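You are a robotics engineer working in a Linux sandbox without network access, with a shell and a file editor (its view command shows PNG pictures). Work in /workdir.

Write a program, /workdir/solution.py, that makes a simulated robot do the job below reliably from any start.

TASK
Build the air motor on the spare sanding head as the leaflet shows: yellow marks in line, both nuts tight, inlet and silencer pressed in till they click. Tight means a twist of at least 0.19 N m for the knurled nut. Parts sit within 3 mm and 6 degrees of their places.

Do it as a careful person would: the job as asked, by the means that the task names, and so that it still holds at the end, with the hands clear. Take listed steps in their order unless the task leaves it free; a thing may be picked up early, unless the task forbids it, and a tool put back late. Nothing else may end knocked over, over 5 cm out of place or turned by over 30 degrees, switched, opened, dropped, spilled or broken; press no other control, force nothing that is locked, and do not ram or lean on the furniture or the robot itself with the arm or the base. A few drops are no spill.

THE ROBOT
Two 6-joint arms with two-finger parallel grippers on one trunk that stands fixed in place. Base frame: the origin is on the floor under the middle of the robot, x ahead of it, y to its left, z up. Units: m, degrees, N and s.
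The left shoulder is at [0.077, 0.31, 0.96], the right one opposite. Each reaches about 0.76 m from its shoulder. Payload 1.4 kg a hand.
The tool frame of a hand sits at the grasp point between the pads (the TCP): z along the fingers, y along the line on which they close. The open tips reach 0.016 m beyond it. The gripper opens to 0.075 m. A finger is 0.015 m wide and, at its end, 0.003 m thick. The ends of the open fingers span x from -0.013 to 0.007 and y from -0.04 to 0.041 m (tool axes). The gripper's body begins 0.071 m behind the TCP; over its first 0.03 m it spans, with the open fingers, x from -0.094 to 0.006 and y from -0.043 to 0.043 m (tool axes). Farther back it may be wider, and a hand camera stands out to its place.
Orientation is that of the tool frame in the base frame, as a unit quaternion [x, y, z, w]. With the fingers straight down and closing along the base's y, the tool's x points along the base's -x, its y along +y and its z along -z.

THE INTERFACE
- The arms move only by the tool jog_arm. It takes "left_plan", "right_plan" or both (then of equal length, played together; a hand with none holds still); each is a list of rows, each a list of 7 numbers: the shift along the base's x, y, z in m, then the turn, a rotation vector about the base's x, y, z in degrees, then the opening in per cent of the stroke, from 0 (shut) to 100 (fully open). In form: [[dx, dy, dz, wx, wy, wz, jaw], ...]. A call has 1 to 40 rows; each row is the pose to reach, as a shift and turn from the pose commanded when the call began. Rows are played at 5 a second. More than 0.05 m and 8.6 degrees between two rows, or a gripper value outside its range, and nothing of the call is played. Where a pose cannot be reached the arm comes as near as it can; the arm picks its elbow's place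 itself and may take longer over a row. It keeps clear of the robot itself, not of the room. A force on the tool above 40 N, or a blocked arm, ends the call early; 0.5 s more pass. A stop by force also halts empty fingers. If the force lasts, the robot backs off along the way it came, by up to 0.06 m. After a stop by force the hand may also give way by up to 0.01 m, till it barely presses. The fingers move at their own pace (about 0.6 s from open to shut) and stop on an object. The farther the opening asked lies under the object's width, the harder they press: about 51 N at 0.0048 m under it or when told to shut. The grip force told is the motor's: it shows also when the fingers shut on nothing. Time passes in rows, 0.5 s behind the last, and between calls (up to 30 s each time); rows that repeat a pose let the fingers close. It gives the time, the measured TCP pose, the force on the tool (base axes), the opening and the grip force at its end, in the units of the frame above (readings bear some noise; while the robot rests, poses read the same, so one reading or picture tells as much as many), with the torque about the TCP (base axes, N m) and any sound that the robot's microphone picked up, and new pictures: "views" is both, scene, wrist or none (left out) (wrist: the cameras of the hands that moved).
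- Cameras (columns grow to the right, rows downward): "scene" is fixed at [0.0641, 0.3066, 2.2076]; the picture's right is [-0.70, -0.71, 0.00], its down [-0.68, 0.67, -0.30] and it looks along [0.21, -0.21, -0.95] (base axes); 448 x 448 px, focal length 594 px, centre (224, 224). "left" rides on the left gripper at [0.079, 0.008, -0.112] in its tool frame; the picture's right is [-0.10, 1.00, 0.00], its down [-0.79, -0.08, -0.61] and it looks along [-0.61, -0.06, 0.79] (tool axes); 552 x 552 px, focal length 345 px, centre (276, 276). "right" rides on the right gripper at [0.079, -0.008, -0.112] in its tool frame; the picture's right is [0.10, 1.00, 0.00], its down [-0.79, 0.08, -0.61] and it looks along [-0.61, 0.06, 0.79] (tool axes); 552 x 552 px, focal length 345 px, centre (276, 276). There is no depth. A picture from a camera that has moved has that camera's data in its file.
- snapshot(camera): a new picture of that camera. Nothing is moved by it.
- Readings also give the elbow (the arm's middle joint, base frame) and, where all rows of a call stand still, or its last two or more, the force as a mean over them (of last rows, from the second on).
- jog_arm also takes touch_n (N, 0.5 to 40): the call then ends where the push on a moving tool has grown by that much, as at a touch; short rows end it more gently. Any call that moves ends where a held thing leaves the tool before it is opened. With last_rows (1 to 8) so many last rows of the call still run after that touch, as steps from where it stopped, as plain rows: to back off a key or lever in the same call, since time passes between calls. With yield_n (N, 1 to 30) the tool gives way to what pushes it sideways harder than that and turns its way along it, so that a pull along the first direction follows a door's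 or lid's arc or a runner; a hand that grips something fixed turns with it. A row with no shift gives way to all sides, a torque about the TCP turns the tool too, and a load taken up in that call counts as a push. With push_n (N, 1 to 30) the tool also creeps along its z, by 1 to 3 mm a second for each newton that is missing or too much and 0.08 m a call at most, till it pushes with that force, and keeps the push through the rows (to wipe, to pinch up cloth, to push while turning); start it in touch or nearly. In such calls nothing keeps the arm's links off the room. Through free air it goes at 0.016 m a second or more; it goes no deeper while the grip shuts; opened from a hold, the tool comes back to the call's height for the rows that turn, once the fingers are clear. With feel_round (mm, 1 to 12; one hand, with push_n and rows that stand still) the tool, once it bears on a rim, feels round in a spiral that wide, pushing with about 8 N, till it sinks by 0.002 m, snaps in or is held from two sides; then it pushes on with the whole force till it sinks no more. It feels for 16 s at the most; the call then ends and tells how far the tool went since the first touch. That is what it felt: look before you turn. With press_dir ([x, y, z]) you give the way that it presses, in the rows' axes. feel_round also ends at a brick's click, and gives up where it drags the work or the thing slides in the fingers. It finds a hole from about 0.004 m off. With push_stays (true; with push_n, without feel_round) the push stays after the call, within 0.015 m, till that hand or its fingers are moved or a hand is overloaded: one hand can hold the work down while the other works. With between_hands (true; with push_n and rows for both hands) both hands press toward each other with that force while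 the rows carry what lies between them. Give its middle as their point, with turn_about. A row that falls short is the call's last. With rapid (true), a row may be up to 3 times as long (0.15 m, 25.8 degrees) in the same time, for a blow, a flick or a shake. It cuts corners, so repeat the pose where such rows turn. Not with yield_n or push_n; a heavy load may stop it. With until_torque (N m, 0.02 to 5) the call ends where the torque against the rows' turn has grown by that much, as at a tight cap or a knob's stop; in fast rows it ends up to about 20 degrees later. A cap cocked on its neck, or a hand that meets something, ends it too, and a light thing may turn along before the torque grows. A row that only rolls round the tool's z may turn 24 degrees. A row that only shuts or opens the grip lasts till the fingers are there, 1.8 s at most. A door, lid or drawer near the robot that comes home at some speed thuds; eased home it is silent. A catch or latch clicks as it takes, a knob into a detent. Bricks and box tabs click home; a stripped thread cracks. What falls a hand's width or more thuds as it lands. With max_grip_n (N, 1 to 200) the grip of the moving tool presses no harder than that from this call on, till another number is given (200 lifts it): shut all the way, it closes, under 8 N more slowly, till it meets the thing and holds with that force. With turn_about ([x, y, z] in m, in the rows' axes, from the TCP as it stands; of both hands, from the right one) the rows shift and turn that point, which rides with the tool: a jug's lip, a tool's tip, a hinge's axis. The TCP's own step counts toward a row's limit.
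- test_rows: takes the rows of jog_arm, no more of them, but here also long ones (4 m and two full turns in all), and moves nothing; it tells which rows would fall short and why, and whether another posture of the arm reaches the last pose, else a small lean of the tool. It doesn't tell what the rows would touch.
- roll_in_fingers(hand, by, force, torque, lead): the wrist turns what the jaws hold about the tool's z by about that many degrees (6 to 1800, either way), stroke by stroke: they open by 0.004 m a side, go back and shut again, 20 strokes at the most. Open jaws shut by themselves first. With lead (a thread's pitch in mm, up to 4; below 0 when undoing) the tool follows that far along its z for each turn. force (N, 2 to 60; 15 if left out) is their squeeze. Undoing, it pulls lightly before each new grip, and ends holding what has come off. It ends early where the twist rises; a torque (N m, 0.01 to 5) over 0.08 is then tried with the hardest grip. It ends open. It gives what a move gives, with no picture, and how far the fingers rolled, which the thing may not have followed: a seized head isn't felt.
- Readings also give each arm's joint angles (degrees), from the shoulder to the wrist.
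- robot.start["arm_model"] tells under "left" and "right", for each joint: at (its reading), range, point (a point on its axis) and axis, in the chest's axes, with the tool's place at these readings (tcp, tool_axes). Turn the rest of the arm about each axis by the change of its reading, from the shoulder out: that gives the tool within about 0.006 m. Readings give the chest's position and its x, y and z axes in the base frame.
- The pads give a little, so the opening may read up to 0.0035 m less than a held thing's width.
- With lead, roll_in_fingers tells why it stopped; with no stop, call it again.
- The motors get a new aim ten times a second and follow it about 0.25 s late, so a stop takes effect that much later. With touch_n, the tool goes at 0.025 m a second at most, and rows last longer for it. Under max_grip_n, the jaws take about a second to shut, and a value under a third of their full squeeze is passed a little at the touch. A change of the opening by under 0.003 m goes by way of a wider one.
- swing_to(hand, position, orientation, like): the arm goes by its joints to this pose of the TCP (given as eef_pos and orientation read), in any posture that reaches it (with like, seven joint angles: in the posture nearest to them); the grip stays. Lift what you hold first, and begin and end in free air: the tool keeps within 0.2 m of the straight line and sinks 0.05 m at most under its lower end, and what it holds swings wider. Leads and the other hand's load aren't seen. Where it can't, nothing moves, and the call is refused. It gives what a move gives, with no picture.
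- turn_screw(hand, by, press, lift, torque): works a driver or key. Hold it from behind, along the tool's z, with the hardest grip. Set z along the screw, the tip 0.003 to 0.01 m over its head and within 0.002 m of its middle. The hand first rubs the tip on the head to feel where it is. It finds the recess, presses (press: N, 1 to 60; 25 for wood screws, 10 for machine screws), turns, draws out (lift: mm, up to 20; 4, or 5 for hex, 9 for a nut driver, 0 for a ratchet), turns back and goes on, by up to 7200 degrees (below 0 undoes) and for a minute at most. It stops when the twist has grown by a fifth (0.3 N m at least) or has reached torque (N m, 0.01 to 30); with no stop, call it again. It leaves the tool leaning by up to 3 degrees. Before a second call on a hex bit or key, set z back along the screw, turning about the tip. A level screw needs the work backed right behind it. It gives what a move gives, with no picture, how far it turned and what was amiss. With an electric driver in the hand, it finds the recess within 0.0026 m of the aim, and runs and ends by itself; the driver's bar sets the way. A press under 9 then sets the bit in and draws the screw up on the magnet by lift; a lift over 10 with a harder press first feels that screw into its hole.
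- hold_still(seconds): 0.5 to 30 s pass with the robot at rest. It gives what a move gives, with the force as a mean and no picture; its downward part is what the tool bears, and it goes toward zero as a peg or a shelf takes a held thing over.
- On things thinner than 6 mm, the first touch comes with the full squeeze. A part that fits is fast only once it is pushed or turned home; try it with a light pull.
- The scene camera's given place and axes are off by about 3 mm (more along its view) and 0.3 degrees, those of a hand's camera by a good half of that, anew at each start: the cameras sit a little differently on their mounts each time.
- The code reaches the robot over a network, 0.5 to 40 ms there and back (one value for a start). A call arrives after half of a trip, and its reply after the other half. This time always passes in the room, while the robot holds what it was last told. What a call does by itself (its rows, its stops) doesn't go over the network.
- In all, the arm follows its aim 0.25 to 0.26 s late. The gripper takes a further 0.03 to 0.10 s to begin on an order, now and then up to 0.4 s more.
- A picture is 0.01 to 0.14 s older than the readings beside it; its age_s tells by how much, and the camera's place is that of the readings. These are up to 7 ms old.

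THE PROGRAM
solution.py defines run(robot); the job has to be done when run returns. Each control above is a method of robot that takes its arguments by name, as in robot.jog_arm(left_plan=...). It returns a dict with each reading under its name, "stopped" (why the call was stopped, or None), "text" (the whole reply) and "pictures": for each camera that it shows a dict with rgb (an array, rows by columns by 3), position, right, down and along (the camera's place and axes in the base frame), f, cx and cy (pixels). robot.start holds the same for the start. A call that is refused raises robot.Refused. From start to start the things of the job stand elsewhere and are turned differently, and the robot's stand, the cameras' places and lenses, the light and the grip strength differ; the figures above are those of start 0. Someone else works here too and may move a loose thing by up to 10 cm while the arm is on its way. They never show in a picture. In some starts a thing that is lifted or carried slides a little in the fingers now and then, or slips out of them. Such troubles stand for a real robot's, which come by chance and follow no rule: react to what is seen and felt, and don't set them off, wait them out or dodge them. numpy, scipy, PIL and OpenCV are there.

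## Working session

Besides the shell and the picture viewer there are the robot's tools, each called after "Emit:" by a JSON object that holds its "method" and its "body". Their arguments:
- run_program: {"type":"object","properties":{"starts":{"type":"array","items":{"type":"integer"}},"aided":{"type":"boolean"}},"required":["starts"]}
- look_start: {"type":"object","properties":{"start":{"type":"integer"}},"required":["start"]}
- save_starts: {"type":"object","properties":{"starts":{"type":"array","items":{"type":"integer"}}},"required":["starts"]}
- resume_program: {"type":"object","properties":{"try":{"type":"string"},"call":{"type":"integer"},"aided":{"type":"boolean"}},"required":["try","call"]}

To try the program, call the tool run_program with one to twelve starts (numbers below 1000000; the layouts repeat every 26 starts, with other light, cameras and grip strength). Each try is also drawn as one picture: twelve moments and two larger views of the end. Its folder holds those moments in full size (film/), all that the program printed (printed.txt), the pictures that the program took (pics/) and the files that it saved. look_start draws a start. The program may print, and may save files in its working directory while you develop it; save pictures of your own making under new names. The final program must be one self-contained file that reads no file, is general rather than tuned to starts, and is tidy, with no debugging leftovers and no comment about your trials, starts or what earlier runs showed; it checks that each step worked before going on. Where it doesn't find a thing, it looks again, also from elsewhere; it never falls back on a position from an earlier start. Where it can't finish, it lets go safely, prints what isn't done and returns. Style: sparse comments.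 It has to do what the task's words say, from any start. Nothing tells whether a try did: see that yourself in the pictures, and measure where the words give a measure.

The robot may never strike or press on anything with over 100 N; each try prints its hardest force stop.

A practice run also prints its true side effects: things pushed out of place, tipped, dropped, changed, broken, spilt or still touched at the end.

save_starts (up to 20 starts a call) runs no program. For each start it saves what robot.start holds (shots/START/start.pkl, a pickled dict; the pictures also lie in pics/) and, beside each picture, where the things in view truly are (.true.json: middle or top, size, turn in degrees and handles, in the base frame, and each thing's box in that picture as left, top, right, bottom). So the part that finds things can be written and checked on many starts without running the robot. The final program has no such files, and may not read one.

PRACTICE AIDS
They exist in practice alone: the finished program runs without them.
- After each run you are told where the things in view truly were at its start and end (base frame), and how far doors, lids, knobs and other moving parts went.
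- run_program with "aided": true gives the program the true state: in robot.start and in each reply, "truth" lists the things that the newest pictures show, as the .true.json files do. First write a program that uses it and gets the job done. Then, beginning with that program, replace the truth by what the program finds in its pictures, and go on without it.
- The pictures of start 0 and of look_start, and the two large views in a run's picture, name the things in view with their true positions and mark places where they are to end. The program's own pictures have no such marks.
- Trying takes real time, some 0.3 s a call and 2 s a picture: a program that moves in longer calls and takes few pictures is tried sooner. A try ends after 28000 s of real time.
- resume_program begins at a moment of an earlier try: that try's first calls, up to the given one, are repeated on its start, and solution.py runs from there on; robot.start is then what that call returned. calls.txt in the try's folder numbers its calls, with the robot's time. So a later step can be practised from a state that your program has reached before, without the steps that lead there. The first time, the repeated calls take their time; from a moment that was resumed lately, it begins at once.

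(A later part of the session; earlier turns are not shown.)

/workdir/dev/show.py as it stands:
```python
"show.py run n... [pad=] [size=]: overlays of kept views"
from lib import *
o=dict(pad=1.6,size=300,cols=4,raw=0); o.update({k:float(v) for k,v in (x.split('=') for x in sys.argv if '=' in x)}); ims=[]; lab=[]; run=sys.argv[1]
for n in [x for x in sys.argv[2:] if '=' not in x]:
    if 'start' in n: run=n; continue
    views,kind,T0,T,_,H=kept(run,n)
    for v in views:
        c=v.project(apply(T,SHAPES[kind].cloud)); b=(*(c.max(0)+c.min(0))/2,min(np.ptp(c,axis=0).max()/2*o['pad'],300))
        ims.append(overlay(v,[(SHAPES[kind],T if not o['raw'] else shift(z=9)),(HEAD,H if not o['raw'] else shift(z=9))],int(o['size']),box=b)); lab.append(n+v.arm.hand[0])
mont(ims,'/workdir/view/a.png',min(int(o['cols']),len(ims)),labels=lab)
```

```bash
cd /workdir/dev && ./lg 020_start0 68 112 2; echo; ./lg 020_start21 100 230 1; echo; ./lg 020_start15 68 280 1 | grep -v "^[0-9]* width" | cut -c1-70 | awk '{printf "%s; ",$0}'; python3 show.py 020_start0 $(ls ../runs/020_start0/ | grep '^k[89]' | head -1 | sed 's/^k//;s/.pkl//') 020_start20 70 020_start21 226 size=260 pad=1.8 cols=5
```

```text
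68 cwd /workdir/runs/020_start0
68 FETCH bearing [.341 -.276 .74] right 1.45 pitch 15
70 relocate bearing [-1.6 .6 -.2 -.1 0 0] .94 115
71 land [-.26 -.2 .01 .54 .18 .46] [-1.3 -.8 .8] q3 138
72 relocate bearing [0 .5 -.1 -.1 0 0] .88 115
72 pick miss [1.4 1.2 -2.9] [-.3 -.2 -.2]
77 width 25.1 17.3
81 land [-.27 .13 -.65 .23 .04 .23] [2.9 -.8 1.8] q3 51
83 held [-.4 0 .1 0 -1.3 0] .71 138
83 engage [-1.8 2.3 -10.8 -1.4 .3 0] aside 4.19 
93 held [.1 0 -.3 -.1 .2 0] .74 132
93 engage [-.7 -.5 -3.4 -1.8 -.2 0] aside .2 
94 land [-.11 -.1 1.42 -.55 -.11 .04] [-2.4 -3.3 -5.5] q3 51
96 held [-.3 0 .6 0 -.8 0] .67 142
96 engage [3.1 3.6 -.6 -.2 -.7 0] aside 4.93 
97 land [-.31 -.21 -.09 .1 .03 .19] [2. -1.9 2.1] q3 47
99 held [.4 0 -.7 .1 .3 0] .66 128
99 engage [-1.3 2.8 -12.7 .2 .3 0] aside 5.2 
100 land [-.23 .11 .63 -.15 .09 .27] [-.7 -2.9 -3.8] q3 48
102 held [.2 0 -.1 .2 -.3 0] .67 135
102 engage [.8 3.1 -2.7 0 -.3 0] aside 3.85 
107 held [-.1 0 0 0 .2 0] .72 128
107 engage [-1.3 -.4 -3.3 -.5 0 0] aside .52 

104 inspect [.2 .2 .5 -.2 0 0] .88 397
104 FETCH silencer [.369 -.293 .75] right 1.86 pitch 25
108 pick miss [.6 .1 -2.] [-.1 -.1 -.2]
112 width 14.7 32.3
118 engage [-.4 .4 -9.2 -.2 -.8 0] aside 2.35 
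123 engage [-1.1 -.2 -3.6 0 -1.2 0] aside .31 
127 engage [.4 .2 3.8 .4 -1.8 0] aside .68 sunk
128 slide [.3 -.3 1.6 .1 -.3 0] 0
129 press 5 [.4 0 4.8 .06 .13 .02] [1.4 .1 2.7 .1 -.5 -.1] [-.1 0 0 .1 .1 0] []
130 press 10 [2.7 .2 10 .01 .11 0] [2.3 .5 3.5 0 -.7 0] [-.1 .1 0 .2 .1 .1] []
131 press 15 [1.8 .8 15.1 -.01 .03 .05] [2.9 1.2 4.5 0 -.9 .1] [0 .1 .1 .4 .1 .1] []
132 press 20 [.2 -.4 18.8 -.01 -.02 -.01] [3.3 .7 5.1 0 -.9 0] [-.1 .2 .1 .6 .1 .1] []
133 press 25 [.4 .3 22. .01 -.12 .04] [2.7 .4 4.7 -.1 -.9 0] [0 .3 .5 .7 .1 .1] []
134 press 30 [.8 -.4 27. .05 -.18 .04] [2.4 .1 .9 -.4 -.5 0] [0 .9 .5 .8 .1 .1] []
140 inspect [-.1 -.2 1.5 -.2 .6 -.1] .84 185
140 FETCH inlet [.457 -.379 .74] right 1.89 pitch 20
144 pick miss [1.2 1.2 .4] [-.2 -.1 -.2]
146 width 13.9 31.8
152 engage [-.1 .9 -7.4 .1 2.5 0] aside 2.65 
155 engage [-.4 .1 -5.8 .3 -.4 0] aside 1.34 
160 engage [4.1 1. -5.7 .7 -5.6 .1] aside 6.05 
163 engage [-.1 -1.3 -5.1 -.2 .1 0] aside 1.4 
169 engage [-1.1 -.9 -5.2 .1 0 0] aside .36 
173 engage [-.3 -.5 -1.4 .3 -.4 0] aside .32 sunk
177 engage [-.3 -.6 -1.4 .3 -.5 0] aside .41 sunk
187 engage [-.1 -.1 -1.5 .3 -.5 0] aside .3 sunk
193 engage [-4.3 -1.2 1. .5 -1.4 0] aside 5.12 sunk
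196 engage [1. .6 -4.6 .1 -.5 0] aside 2.74 
205 engage [-1.2 -.4 -5.8 -.3 .6 0] aside .46 
210 engage [-.9 -.4 -3.9 -.2 .5 0] aside .11 
213 engage [1. .5 5.3 .3 -.7 0] aside .48 sunk
214 slide [.1 -.5 1.5 0 0 0] 0
215 press 5 [1.3 .9 5.5 0 .01 0] [1.4 0 2.4 0 -.2 .1] [0 0 0 .1 0 .1] []
216 press 10 [-.5 -.9 8.5 -.02 -.04 .02] [2.3 .9 3.3 .1 -.4 .1] [0 .1 0 .2 0 .1] []
217 press 15 [2. .3 13. -.02 -.07 .01] [3.1 1. 4.2 .1 -.5 .1] [0 .1 .1 .3 0 .1] []
218 press 20 [1.3 .2 19. 0 -.14 .02] [3.3 .9 4.6 .1 -.5 .1] [0 .2 .1 .6 0 .1] []
219 press 25 [-.6 -.7 23. .01 -.22 0] [3.2 0 3.9 -.1 -.5 .1] [0 .4 .4 .6 0 .2] []
220 press 30 [1.2 2.2 25.2 .02 -.22 -.02] [3.5 -1.1 -4.1 -.4 .2 -.2] [-.1 1.7 .3 .5 0 .1] []
226 inspect [-.1 0 3. -.1 -.1 -.2] .71 163

68 cwd /workdir/runs/020_start15; 68 FETCH bearing [.44 .323 .74] left 1.45 pitch 45; 72 pick miss [.7 .7 -1.5] [0 -.3 0]; 81 engage [-.5 2.4 -11.2 .4 -.4 0] aside 2.11 ; 87 engage [-1.4 .9 -3.1 -.2 -.2 0] aside 1.11 ; 93 engage [.8 -.3 1.6 -.7 -.7 0] aside .6 sunk; 98 inspect [.1 0 .3 -.4 .5 .1] .84 184; 98 FETCH shaft [.626 .251 .746] left 1.82 pitch 35; 102 pick miss [3.6 1. -1.] [.1 .9 .1]; 111 engage [.4 1.3 -12.2 .8 2.8 0] aside 3.65 ; 114 engage [-2.2 3.9 -6. .8 1.4 0] aside 3.28 ; 117 engage [1.4 1. -2.9 0 -.4 0] aside 2.26 ; 125 engage [-.7 .5 -3.6 0 -.1 0] aside .19 ; 128 engage [.3 -.7 3.2 -.5 -.3 0] aside .49 sunk; 129 slide [.4 .1 -.1 0 0 -.2] 0; 134 inspect [-.1 -.5 .6 .2 -.2 -.1] .83 148; 134 FETCH plate [.506 -.254 .74] right 1.52 pitch 35; 138 pick miss [1.3 1.5 -1.5] [.3 -.2 -.2]; 147 engage [2.8 -1.9 -9.6 -.3 -.9 -.1] aside 4.28 ; 154 engage [-.2 -.6 -2.6 .5 -.8 .3] aside .57 ; 162 engage [.2 .4 4.5 1. -1.4 .5] aside .56 sunk; 163 slide [.3 -1.2 53.7 -.1 -.1 -.1] 54; 164 slide [.3 -1.2 31.8 -.1 -.2 -.1] 32; 165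 slide [-.2 -.9 9.7 -.2 .2 0] 10; 166 slide [.1 -.9 .5 0 0 -.4] 0; 171 inspect [-.1 .3 .5 -.2 -.4 .4] .93 253; 171 FETCH rotor [.289 .087 .74] right 1.82 pitch 35; 176 pick miss [-1.5 .2 -2.6] [.3 .1 .2]; 185 engage [.3 1.2 -11. -.3 -.2 0] aside 3.26 ; 195 engage [-.4 -.7 -3.7 -.5 -.5 0] aside .48 ; 199 engage [.4 .2 6.2 .1 -1.6 0] aside .95 sunk; 200 slide [.5 -.7 20 .2 -.3 .1] 19; 201 slide [.3 -.5 .9 0 .1 -.6] 0; 206 inspect [.3 -.1 .2 .1 0 -.3] .82 255; 206 DETOUR cylinder [.392 .231 .74] [.38 .24] left 1.75; 210 pick miss [1.6 .7 -1.6] [-.1 -.1 -.3]; 220 FETCH cylinder [.377 .239 .742] left 1.63 pitch 45; 224 pick miss [.1 .4 -1.3] [-.6 -.2 -.1]; 233 engage [2.7 .4 -4.7 -.6 -.6 0] aside 3.26 ; 243 engage [-1.1 0 -5.3 -.6 .1 -.1] aside .64 ; 248 engage [.9 .1 6.6 -1.2 -1. .3] aside .8 sunk; 249 slide [-.7 0 37. .2 .3 .1] 41; 250 slide [-1.3 .1 15.7 -.1 .2 .1] 15; 251 slide [-1.1 0 .6 -.1 -.1 -.3] 0; 256 inspect [-.1 0 .2 -.1 .4 .4] .84 365; 256 DETOUR vane [.622 .301 .745] [.42 .2] left 1.53; 260 pick miss [1.3 1. -3.1] [0 .6 1.2]; 271 FETCH vane [.417 .203 .738] right 1.38 pitch 35; 276 pick miss [-1. 1. -1.1] [.2 -.3 -1.6]; 280 Traceback (most recent call last):; 
```

View /workdir/view/a.png

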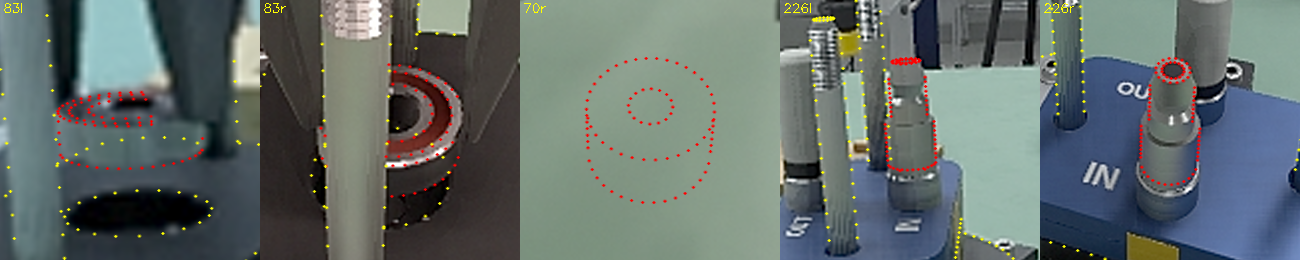

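```bash
cd /workdir; wc -l src/*.py dev/*.py; ls runs | tail -20
```

```text
   171 src/a_geometry.py
   152 src/b_shapes.py
    77 src/c_parts.py
   176 src/d_vision.py
   278 src/e_arm.py
    82 src/f_head.py
   134 src/g_room.py
    78 src/h_survey.py
    74 src/i_locate.py
    99 src/j_grasps.py
   242 src/k_hands.py
   172 src/m_job.py
    80 dev/base0.py
     3 dev/build.py
    74 dev/cal1.py
    35 dev/cal2.py
    13 dev/cal3.py
    46 dev/cal4.py
    21 dev/cal5.py
    41 dev/cal6.py
    22 dev/e1.py
    39 dev/e2.py
    15 dev/e3.py
    34 dev/e4.py
    25 dev/e5.py
    28 dev/e6.py
    13 dev/ed.py
    12 dev/g1.py
    24 dev/g2.py
    28 dev/g3.py
    22 dev/g4.py
    81 dev/harness.py
    33 dev/kin0.py
    75 dev/lib.py
    17 dev/main.py
     6 dev/mk.py
    13 dev/mont.py
    14 dev/p1.py
     7 dev/sh.py
    10 dev/show.py
    11 dev/t.py
     6 dev/x1.py
  2583 total
012_start4
013_start12
014_start0
014_start5
014_start6
015_start0
016_start0
016_start13
016_start15
016_start16
016_start19
016_start5
017_start13
018_start13
019_start13
020_start0
020_start15
020_start19
020_start20
020_start21
```

```bash
cd /workdir; cat src/a_geometry.py src/b_shapes.py src/c_parts.py
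```

```text
"""Builds the air motor on the sanding head, step by step as the leaflet shows."""
import collections
import functools
import itertools

import cv2
import numpy as np
from scipy.spatial import ConvexHull, cKDTree
from scipy.spatial.transform import Rotation

cv2.setNumThreads(1)

MM = 1e-3
DEG = np.pi / 180
TABLE_Z = 0.74
SIDE = {"left": 1, "right": -1}
UP = np.array([0.0, 0.0, 1.0])


class Failure(Exception):
    """A step did not work out."""


# ---------------------------------------------------------------- geometry

def norm(v):
    return np.linalg.norm(v, axis=-1)


def unit(v):
    return v / np.maximum(norm(v), 1e-12)[..., None]


def wrap(angle, period=2 * np.pi):
    return (angle + period / 2) % period - period / 2


def shift(x=0.0, y=0.0, z=0.0):
    T = np.eye(4)
    T[:3, 3] = x, y, z
    return T


def rot_x(a):
    c, s = np.cos(a), np.sin(a)
    return np.array([[1, 0, 0, 0], [0, c, -s, 0], [0, s, c, 0], [0, 0, 0, 1.0]])


def rot_y(a):
    c, s = np.cos(a), np.sin(a)
    return np.array([[c, 0, s, 0], [0, 1, 0, 0], [-s, 0, c, 0], [0, 0, 0, 1.0]])


def rot_z(a):
    c, s = np.cos(a), np.sin(a)
    return np.array([[c, -s, 0, 0], [s, c, 0, 0], [0, 0, 1, 0], [0, 0, 0, 1.0]])


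def pose(position, rotation):
    T = shift(*position)
    T[:3, :3] = rotation
    return T


def inv(T):
    return pose(-T[:3, :3].T @ T[:3, 3], T[:3, :3].T)


def apply(T, points):
    return np.asarray(points) @ T[:3, :3].T + T[:3, 3]


def turn(rotvec):
    return cv2.Rodrigues(np.asarray(rotvec, float))[0]


def nudged(T, d):
    return pose(T[:3, 3] + d[:3], turn(d[3:]) @ T[:3, :3])


def turned_about(T, pivot, rotvec):
    R = turn(rotvec)
    return pose(pivot + R @ (T[:3, 3] - pivot), R @ T[:3, :3])


def gap(A, B):
    """The shift and turn, in base axes, that lead from pose B to pose A."""
    return np.r_[A[:3, 3] - B[:3, 3], Rotation.from_matrix(A[:3, :3] @ B[:3, :3].T).as_rotvec()]


def yaw_of(T):
    return np.arctan2(T[1, 0], T[0, 0])


def upright(T):
    return shift(*T[:3, 3]) @ rot_z(yaw_of(T))


def tilt_of(T):
    return np.arccos(np.clip(T[2, 2], -1, 1))


def flat_distance(A, B):
    return norm(A[:2, 3] - B[:2, 3])


# ---------------------------------------------------------------- kinematics

UPPER_ARM, FOREARM, WRIST_LINK = 0.264, np.hypot(0.06, 0.245), 0.074
ELBOW_BEND = np.arctan2(0.06, 0.245)
TCP_OFFSET = np.array([0.044, 0.0, 0.1663])
DOWN = rot_y(np.pi)
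COMMAND_LOW = np.array([-105, -40, 24, -87, -86, -117]) * DEG
COMMAND_HIGH = np.array([103, 116, 163, 86, 85, 116]) * DEG
JOINT_LOW = np.array([-100, -35, 32, -82, -82, -113]) * DEG
JOINT_HIGH = np.array([100, 113, 160, 83, 82, 113]) * DEG
LINK_MASS = np.array([1.2, 0.9, 0.45, 0.95])


def arm_base(hand):
    return np.array([0.06, 0.3 * SIDE[hand], 0.96])


def chain(hand, q):
    """A point on each joint's axis, the axes, and the tool's pose."""
    yawed = rot_z(q[0])
    out, across = yawed[:3, 0], yawed[:3, 1]
    shoulder = arm_base(hand) + 0.02 * out
    elbow = shoulder + UPPER_ARM * (np.sin(q[1]) * out + np.cos(q[1]) * UP)
    slope = q[1] + q[2] - ELBOW_BEND
    wrist = elbow + FOREARM * (np.sin(slope) * out + np.cos(slope) * UP)
    link = yawed @ rot_y(q[1] + q[2] + q[3] - np.pi)
    knuckle = wrist - WRIST_LINK * link[:3, 2]
    T = link @ rot_x(q[4]) @ rot_z(q[5]) @ DOWN
    T[:3, 3] = knuckle + T[:3, :3] @ TCP_OFFSET
    points = np.array([arm_base(hand), shoulder, elbow, wrist, knuckle, knuckle])
    return points, np.array([UP, across, across, across, link[:3, 0], -T[:3, 2]]), T


def forward(hand, q):
    return chain(hand, q)[2]


def jacobian(hand, q, point=None):
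    points, axes, T = chain(hand, q)
    return np.vstack([np.cross(axes, (T[:3, 3] if point is None else point) - points).T, axes.T])


def inverse(hand, T):
    """Joint angles for a tool pose; a pose out of reach gives a straight elbow."""
    knuckle = T[:3, 3] - T[:3, :3] @ TCP_OFFSET - arm_base(hand)
    yaw = np.arctan2(knuckle[1], knuckle[0])
    M = rot_z(-yaw) @ T @ DOWN
    pitch = np.arctan2(M[0, 2], M[2, 2])
    r = np.hypot(knuckle[0], knuckle[1]) - 0.02 + WRIST_LINK * np.sin(pitch)
    z = knuckle[2] + WRIST_LINK * np.cos(pitch)
    c = min(1.0, max(-1.0, (r * r + z * z - UPPER_ARM ** 2 - FOREARM ** 2) / (2 * UPPER_ARM * FOREARM)))
    bend = np.arccos(c)
    lean = np.arctan2(r, z) - np.arctan2(FOREARM * np.sin(bend), UPPER_ARM + FOREARM * c)
    return np.array([yaw, lean, bend + ELBOW_BEND, pitch + np.pi - lean - bend - ELBOW_BEND,
                     -np.arcsin(min(1.0, max(-1.0, M[1, 2]))), np.arctan2(M[1, 0], M[1, 1])])


def gravity_torque(hand, q):
    points, axes, T = chain(hand, q)
    centres = np.vstack([(points[1:4] + points[2:5]) / 2, points[4] + 0.055 * T[:3, 2]])
    torque = np.zeros(6)
    for j in range(1, 5):
        lever = LINK_MASS[j - 1:] @ (centres[j - 1:] - points[j])
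        torque[j] = 9.81 * (axes[j, 1] * lever[0] - axes[j, 0] * lever[1])
    return torque
# ---------------------------------------------------------------- shapes

class Prism:
    """An upright prism over a rounded rectangle. Sizes are given in millimetres.

    edges names what a camera can follow: the top rim (t), the bottom rim (b), the sides (s).
    """

    def __init__(self, half_x, half_y, radius, z0, z1, x=0, y=0, yaw=0, edges="tbs", solid=True):
        self.core = np.array([half_x - radius, half_y - radius]) * MM
        self.radius, self.z0, self.z1 = radius * MM, z0 * MM, z1 * MM
        self.frame = shift(x * MM, y * MM) @ rot_z(yaw * DEG)
        self.into = inv(self.frame)
        self.edges, self.solid = edges, solid

    def flat_gap(self, local):
        d = np.abs(local[..., :2]) - self.core
        return norm(np.maximum(d, 0)) + np.minimum(d.max(-1), 0) - self.radius

    def distance(self, points):
        local = apply(self.into, points)
        flat = self.flat_gap(local)
        high = np.maximum(self.z0 - local[:, 2], local[:, 2] - self.z1)
        return np.hypot(np.maximum(flat, 0), np.maximum(high, 0)) + np.minimum(np.maximum(flat, high), 0)

    def hides(self, eye, points, grow):
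        start = apply(self.into, points)
        ray = apply(self.into, eye) - start
        rise = np.where(np.abs(ray[:, 2]) < 1e-9, 1e-9, ray[:, 2])
        ends = (np.array([[self.z0 - grow], [self.z1 + grow]]) - start[:, 2]) / rise
        near, far = np.maximum(ends.min(0), 0), np.minimum(ends.max(0), 1)
        speed = np.maximum(norm(ray[:, :2]), 1e-9)
        closest = -(start[:, :2] * ray[:, :2]).sum(1) / speed ** 2
        spread = np.linspace(-1, 1, 11)[:, None] * norm(self.core) / speed if self.core.any() else np.zeros((1, 1))
        steps = np.clip(closest + spread, near, far)
        return (near < far) & (self.flat_gap(start + steps[..., None] * ray).min(0) < grow)

    def outline(self, spacing):
        """Points round the prism with their outward normals."""
        points, normals = [], []
        for k, corner in enumerate(self.core * [[1, 1], [-1, 1], [-1, -1], [1, -1]]):
            count = max(int(self.radius * np.pi / 2 / spacing), 4 if self.radius > 1.5 * MM else 0)
            for a in (k + (np.arange(count) + 0.5) / max(count, 1)) * np.pi / 2:
                normals.append([np.cos(a), np.sin(a), 0])
                points.append(np.r_[corner, 0] + self.radius * np.array(normals[-1]))
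            a, length = (k + 1) * np.pi / 2, 2 * self.core[k % 2]
            normal, count = np.array([np.cos(a), np.sin(a), 0]), int(length / spacing)
            for t in (np.arange(count) + 0.5) / max(count, 1) * length:
                normals.append(normal)
                points.append(np.r_[corner, 0] + self.radius * normal + t * np.cross(UP, normal))
        return apply(self.frame, points), np.array(normals) @ self.frame[:3, :3].T

    def contour(self, eye, spacing):
        """Points on the two upright lines that bound the prism as seen from the eye."""
        eye = apply(self.into, eye)[:2]
        corners = self.core * [[1, 1], [-1, 1], [-1, -1], [1, -1]]
        rays = corners - eye
        if self.flat_gap(eye) < 2 * MM:
            return np.zeros((0, 3))
        bearing = np.arctan2(rays[:, 1], rays[:, 0])
        spread = np.arcsin(self.radius / norm(rays))
        count = max(2, int((self.z1 - self.z0) / spacing))
        heights = self.z0 + (np.arange(count) + 0.8) / (count + 0.6) * (self.z1 - self.z0)
        points = []
        for way in (1, -1):
            k = np.argmax(way * wrap(bearing - bearing[0]) + spread)
            a = bearing[k] + way * (spread[k] + np.pi / 2)
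            points += [[*(corners[k] + self.radius * np.array([np.cos(a), np.sin(a)])), z] for z in heights]
        return apply(self.frame, points)


def disc(radius, z0, z1, x=0, y=0, edges="tbs"):
    return Prism(radius, radius, radius, z0, z1, x, y, edges=edges)


def ring(radius, z, x=0, y=0, face="t"):
    return Prism(radius, radius, radius, z, z, x, y, edges=face, solid=False)


class Shape:
    """A rigid thing made of prisms; lines are further edges, each (from, to, normal of its face)."""

    def __init__(self, prisms, spacing=2.0, lines=()):
        self.prisms, self.spacing = prisms, spacing * MM
        self.solids = [p for p in prisms if p.solid]
        rows = [np.zeros((0, 12))]
        for p in prisms:
            for name, z, cap in (("t", p.z1, UP), ("b", p.z0, -UP)):
                if name in p.edges:
                    points, normals = p.outline(self.spacing)
                    caps = np.tile(cap, (len(points), 1))
                    rows.append(np.hstack([points + z * UP, np.cross(UP, normals), caps, normals if p.solid else caps]))
        for a, b, normal in lines:
            a, b = np.array(a) * MM, np.array(b) * MM
            count = max(2, int(norm(b - a) / self.spacing))
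            rows.append([np.r_[a + (b - a) * (i + 0.5) / count, unit(b - a), normal, normal] for i in range(count)])
        self.rims = np.vstack(rows)
        self.height = max((p.z1 for p in self.solids), default=0)
        self.reach = max((norm(p.frame[:2, 3]) + norm(p.core) + p.radius for p in self.solids), default=0)

    def distance(self, points):
        return np.min([p.distance(points) for p in self.solids], axis=0)

    def hides(self, eye, points, grow):
        hidden = np.zeros(len(points), bool)
        for p in self.solids:
            hidden |= p.hides(eye, points, grow)
        return hidden

    def edges(self, eye):
        """Points and tangents of the edges that can be seen from the eye, in the shape's frame."""
        towards = unit(eye - self.rims[:, :3])
        facing = np.maximum((towards * self.rims[:, 6:9]).sum(1), (towards * self.rims[:, 9:]).sum(1)) > 0.08
        sides = np.vstack([np.zeros((0, 3))] + [p.contour(eye, self.spacing) for p in self.prisms if "s" in p.edges])
        points = np.vstack([self.rims[facing, :3], sides])
        tangents = np.vstack([self.rims[facing, 3:6], np.tile(UP, (len(sides), 1))])
        seen = ~self.hides(eye, points, -0.15 * MM)
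        return points[seen], tangents[seen]

    def cloud(self):
        """Points all over the surface."""
        spacing, parts = min(1.6 * self.spacing, self.spacing + 2 * MM), []
        for p in self.solids:
            points = p.outline(spacing)[0]
            parts += [points + z * UP for z in np.linspace(p.z0, p.z1, 2 + int((p.z1 - p.z0) / spacing))]
            grid = np.array(list(itertools.product(*(np.arange(-h, h, spacing) for h in p.core + p.radius), [p.z1])))
            parts.append(apply(p.frame, grid[p.flat_gap(grid) < -0.3 * spacing]))
        points = np.vstack(parts)
        return points[self.distance(points + 0.1 * MM * UP) > -0.05 * MM]


class Hulls:
    """A body made of convex pieces, each given by its corners."""

    def __init__(self, pieces):
        self.pieces, self.corners = pieces, np.vstack(pieces)
        planes = [np.unique(ConvexHull(corners).equations.round(6), axis=0) for corners in pieces]
        self.planes, self.first = np.vstack(planes), np.cumsum([0] + [len(p) for p in planes[:-1]])

    def heights(self, points):
        return points @ self.planes[:, :3].T + self.planes[:, 3]

    def distance(self, points):
        return np.maximum.reduceat(self.heights(points), self.first, axis=1).min(1)

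    def hides(self, eye, points, grow):
        here, there = self.heights(points) - grow - MM, self.heights(eye) - grow - MM
        crossing = here / np.where(here == there, 1e-12, here - there)
        enters = np.maximum.reduceat(np.where(here > 0, np.where(there < 0, crossing, 2), 0), self.first, axis=1)
        leaves = np.minimum.reduceat(np.where(there > 0, np.where(here < 0, crossing, -1), 1), self.first, axis=1)
        return (enters < leaves).any(1)
# ---------------------------------------------------------------- the things on the table

SEAT, STUD_TOP, STUD_Y = 70, 151, 36
SCREWS = np.array([[86 * x, 86 * y, 16.3] for x, y in ((1, 1), (1, -1), (-1, -1), (-1, 1))]
                  + [[84 * np.cos(a * DEG), 84 * np.sin(a * DEG), 40.3] for a in (0, 120, 240)]) * MM


def slab(height, hole=4.7):
    holes = [ring(hole, z, 0, y, face) for y in (STUD_Y, -STUD_Y) for z, face in ((height, "t"), (0, "b"))]
    return [Prism(28.8, 46.8, 14.3, 0.1, height - 0.1)] + holes


def rotor_slots(z, normal):
    lines = []
    for k in range(5):
        a, b, c, d = apply(rot_z(72 * k * DEG), [[19.5, 1.9, z], [8.8, 1.9, z], [8.8, -1.9, z], [19.5, -1.9, z]])
        lines += [(a, b, normal), (b, c, normal), (c, d, normal)]
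    return lines


STUDS = Shape([p for y in (STUD_Y, -STUD_Y) for p in (disc(3.95, SEAT, STUD_TOP - 2, 0, y, "s"), ring(2.6, STUD_TOP, 0, y))])
HEAD = Shape(
    [Prism(99.7, 99.7, 14, 0, 9.9, edges="t"), disc(74, 10, 36, edges=""), disc(64, 36, 48, edges=""),
     disc(50, 48, 58.5, edges="t"), Prism(28.8, 46.8, 14.3, 58.5, SEAT, edges="t"),
     Prism(30, 13, 1, 38, 66, 59, -49, -40, edges=""), ring(13.3, SEAT)]
    + [Prism(13, 8, 0.1, 10, 35, 81 * np.cos(a * DEG), 81 * np.sin(a * DEG), a, edges="") for a in (0, 120, 240)]
    + STUDS.prisms, 4)

SHAPES = {
    "bearing": Shape([disc(12.85, 0.2, 7.8)] + [ring(r, z, face=face) for r in (10.85, 7.4) for z, face in ((7.8, "t"), (0.2, "b"))]),
    "shaft": Shape([disc(4.8, 2, 68, edges="s"), disc(3.7, 0, 70, edges="tb")]),
    "plate": Shape(slab(10) + [ring(5.8, 10), ring(5.8, 0, face="b")], 3),
    "rotor": Shape([disc(19.85, 0, 29.8), ring(5.5, 29.8), ring(5.5, 0, face="b")], 2, rotor_slots(29.8, UP) + rotor_slots(0, -UP)),
    "cylinder": Shape(slab(30, 4.5) + [ring(22.95, 30, 2.1), ring(22.95, 0, 2.1, face="b")], 3),
    "vane": Shape([Prism(5.3, 1.45, 0.3, 0, 29.8)], 1.2),
    "cover": Shape(slab(16, 4.9) + [disc(8.2, 16, 26.5, 16), disc(8.2, 16, 26.5, -16),
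                                    ring(4.3, 26.6, 16), ring(4.3, 26.6, -16)], 3),
    "washer": Shape([disc(8.5, 0, 1.8, edges="t"), ring(4.5, 1.8), ring(4.5, 0, face="b")], 1.5),
    "nut": Shape([disc(12.1, 5, 18), disc(8, 0, 5, edges="b"), ring(4.2, 18)]),
    "inlet": Shape([disc(3.9, 0, 12, edges="s"), disc(7.5, 12, 26, edges="bs"), disc(5.5, 26, 40, edges="s"),
                    disc(4.2, 40, 44, edges="t"), ring(2.7, 44)], 1.5),
    "silencer": Shape([disc(3.9, 0, 12, edges="s"), disc(7.9, 12, 47.5)], 1.5),
    "block": Shape([Prism(85, 27.5, 0.1, 0, 18, 0, 22.5), Prism(85, 22.5, 0.1, 0, 28, 0, -27.5)], 5),
    "board": Shape([Prism(62.5, 45, 0.1, 0, 8, -37.5), Prism(37.5, 45, 0.1, 0, 21, 62.5)]
                   + [p for y in (22, -22) for p in (Prism(22, 4, 0.1, 8, 16, -68, y, edges="t"), ring(5, 21, 62, y))], 5),
}
ROUND = ("bearing", "shaft", "washer", "nut", "inlet", "silencer")
ROTOR_TOP = Shape([ring(19.85, 29.8), ring(5.5, 29.8)], 1.2, rotor_slots(29.8, UP))


# ---------------------------------------------------------------- the hand

FULL_OPENING = 0.075
FINGERTIP = np.array([0, 0, 16 * MM])
# Sections of a finger: z, front x, back x, thickness at the front and at the back.
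FINGER = [(15.5, 6, -6.8, 2.7, 2.7), (-12, 6, -28, 7.7, 5), (-52, 6, -75, 22.5, 10)]
FINGER_OUTLINE = Shape([], 1.0, [(np.multiply(a, [1, side, 1]), np.multiply(b, [1, side, 1]), (1, 0, 0)) for side in (1, -1) for a, b in (
    ((5.5, 44.34, -9.1), (5.5, 40.33, 13.4)), ((5.5, 37.5, 14.9), (5.5, 39.5, 14.9)),
    ((1.5, 37.5, 14.9), (-6.5, 37.5, 14.9)), ((-9.95, 37.5, 10.9), (-28.7, 37.5, -15.1)))])


def box(xs, ys, zs):
    return np.array(list(itertools.product(xs, ys, zs))) * MM


@functools.lru_cache(None)
def hand_at(half_millimetres):
    half, pieces = half_millimetres / 4, []
    for side, sections in itertools.product((1, -1), zip(FINGER, FINGER[1:])):
        pieces.append(MM * np.array([[x, side * (half + y), z] for z, front, back, thick, thin in sections
                                     for x, y in ((front, 0), (front, thick), (back, 0), (back, thin))]))
    flanges = [box((-94, 6), (side * half, side * (half + 24)), (-52, -71)) for side in (1, -1)]
    return Hulls(pieces + flanges + [box((-94, 6), (-43, 43), (-71, -101))])


def hand_shape(opening):
    return hand_at(round(2 * opening / MM))
```

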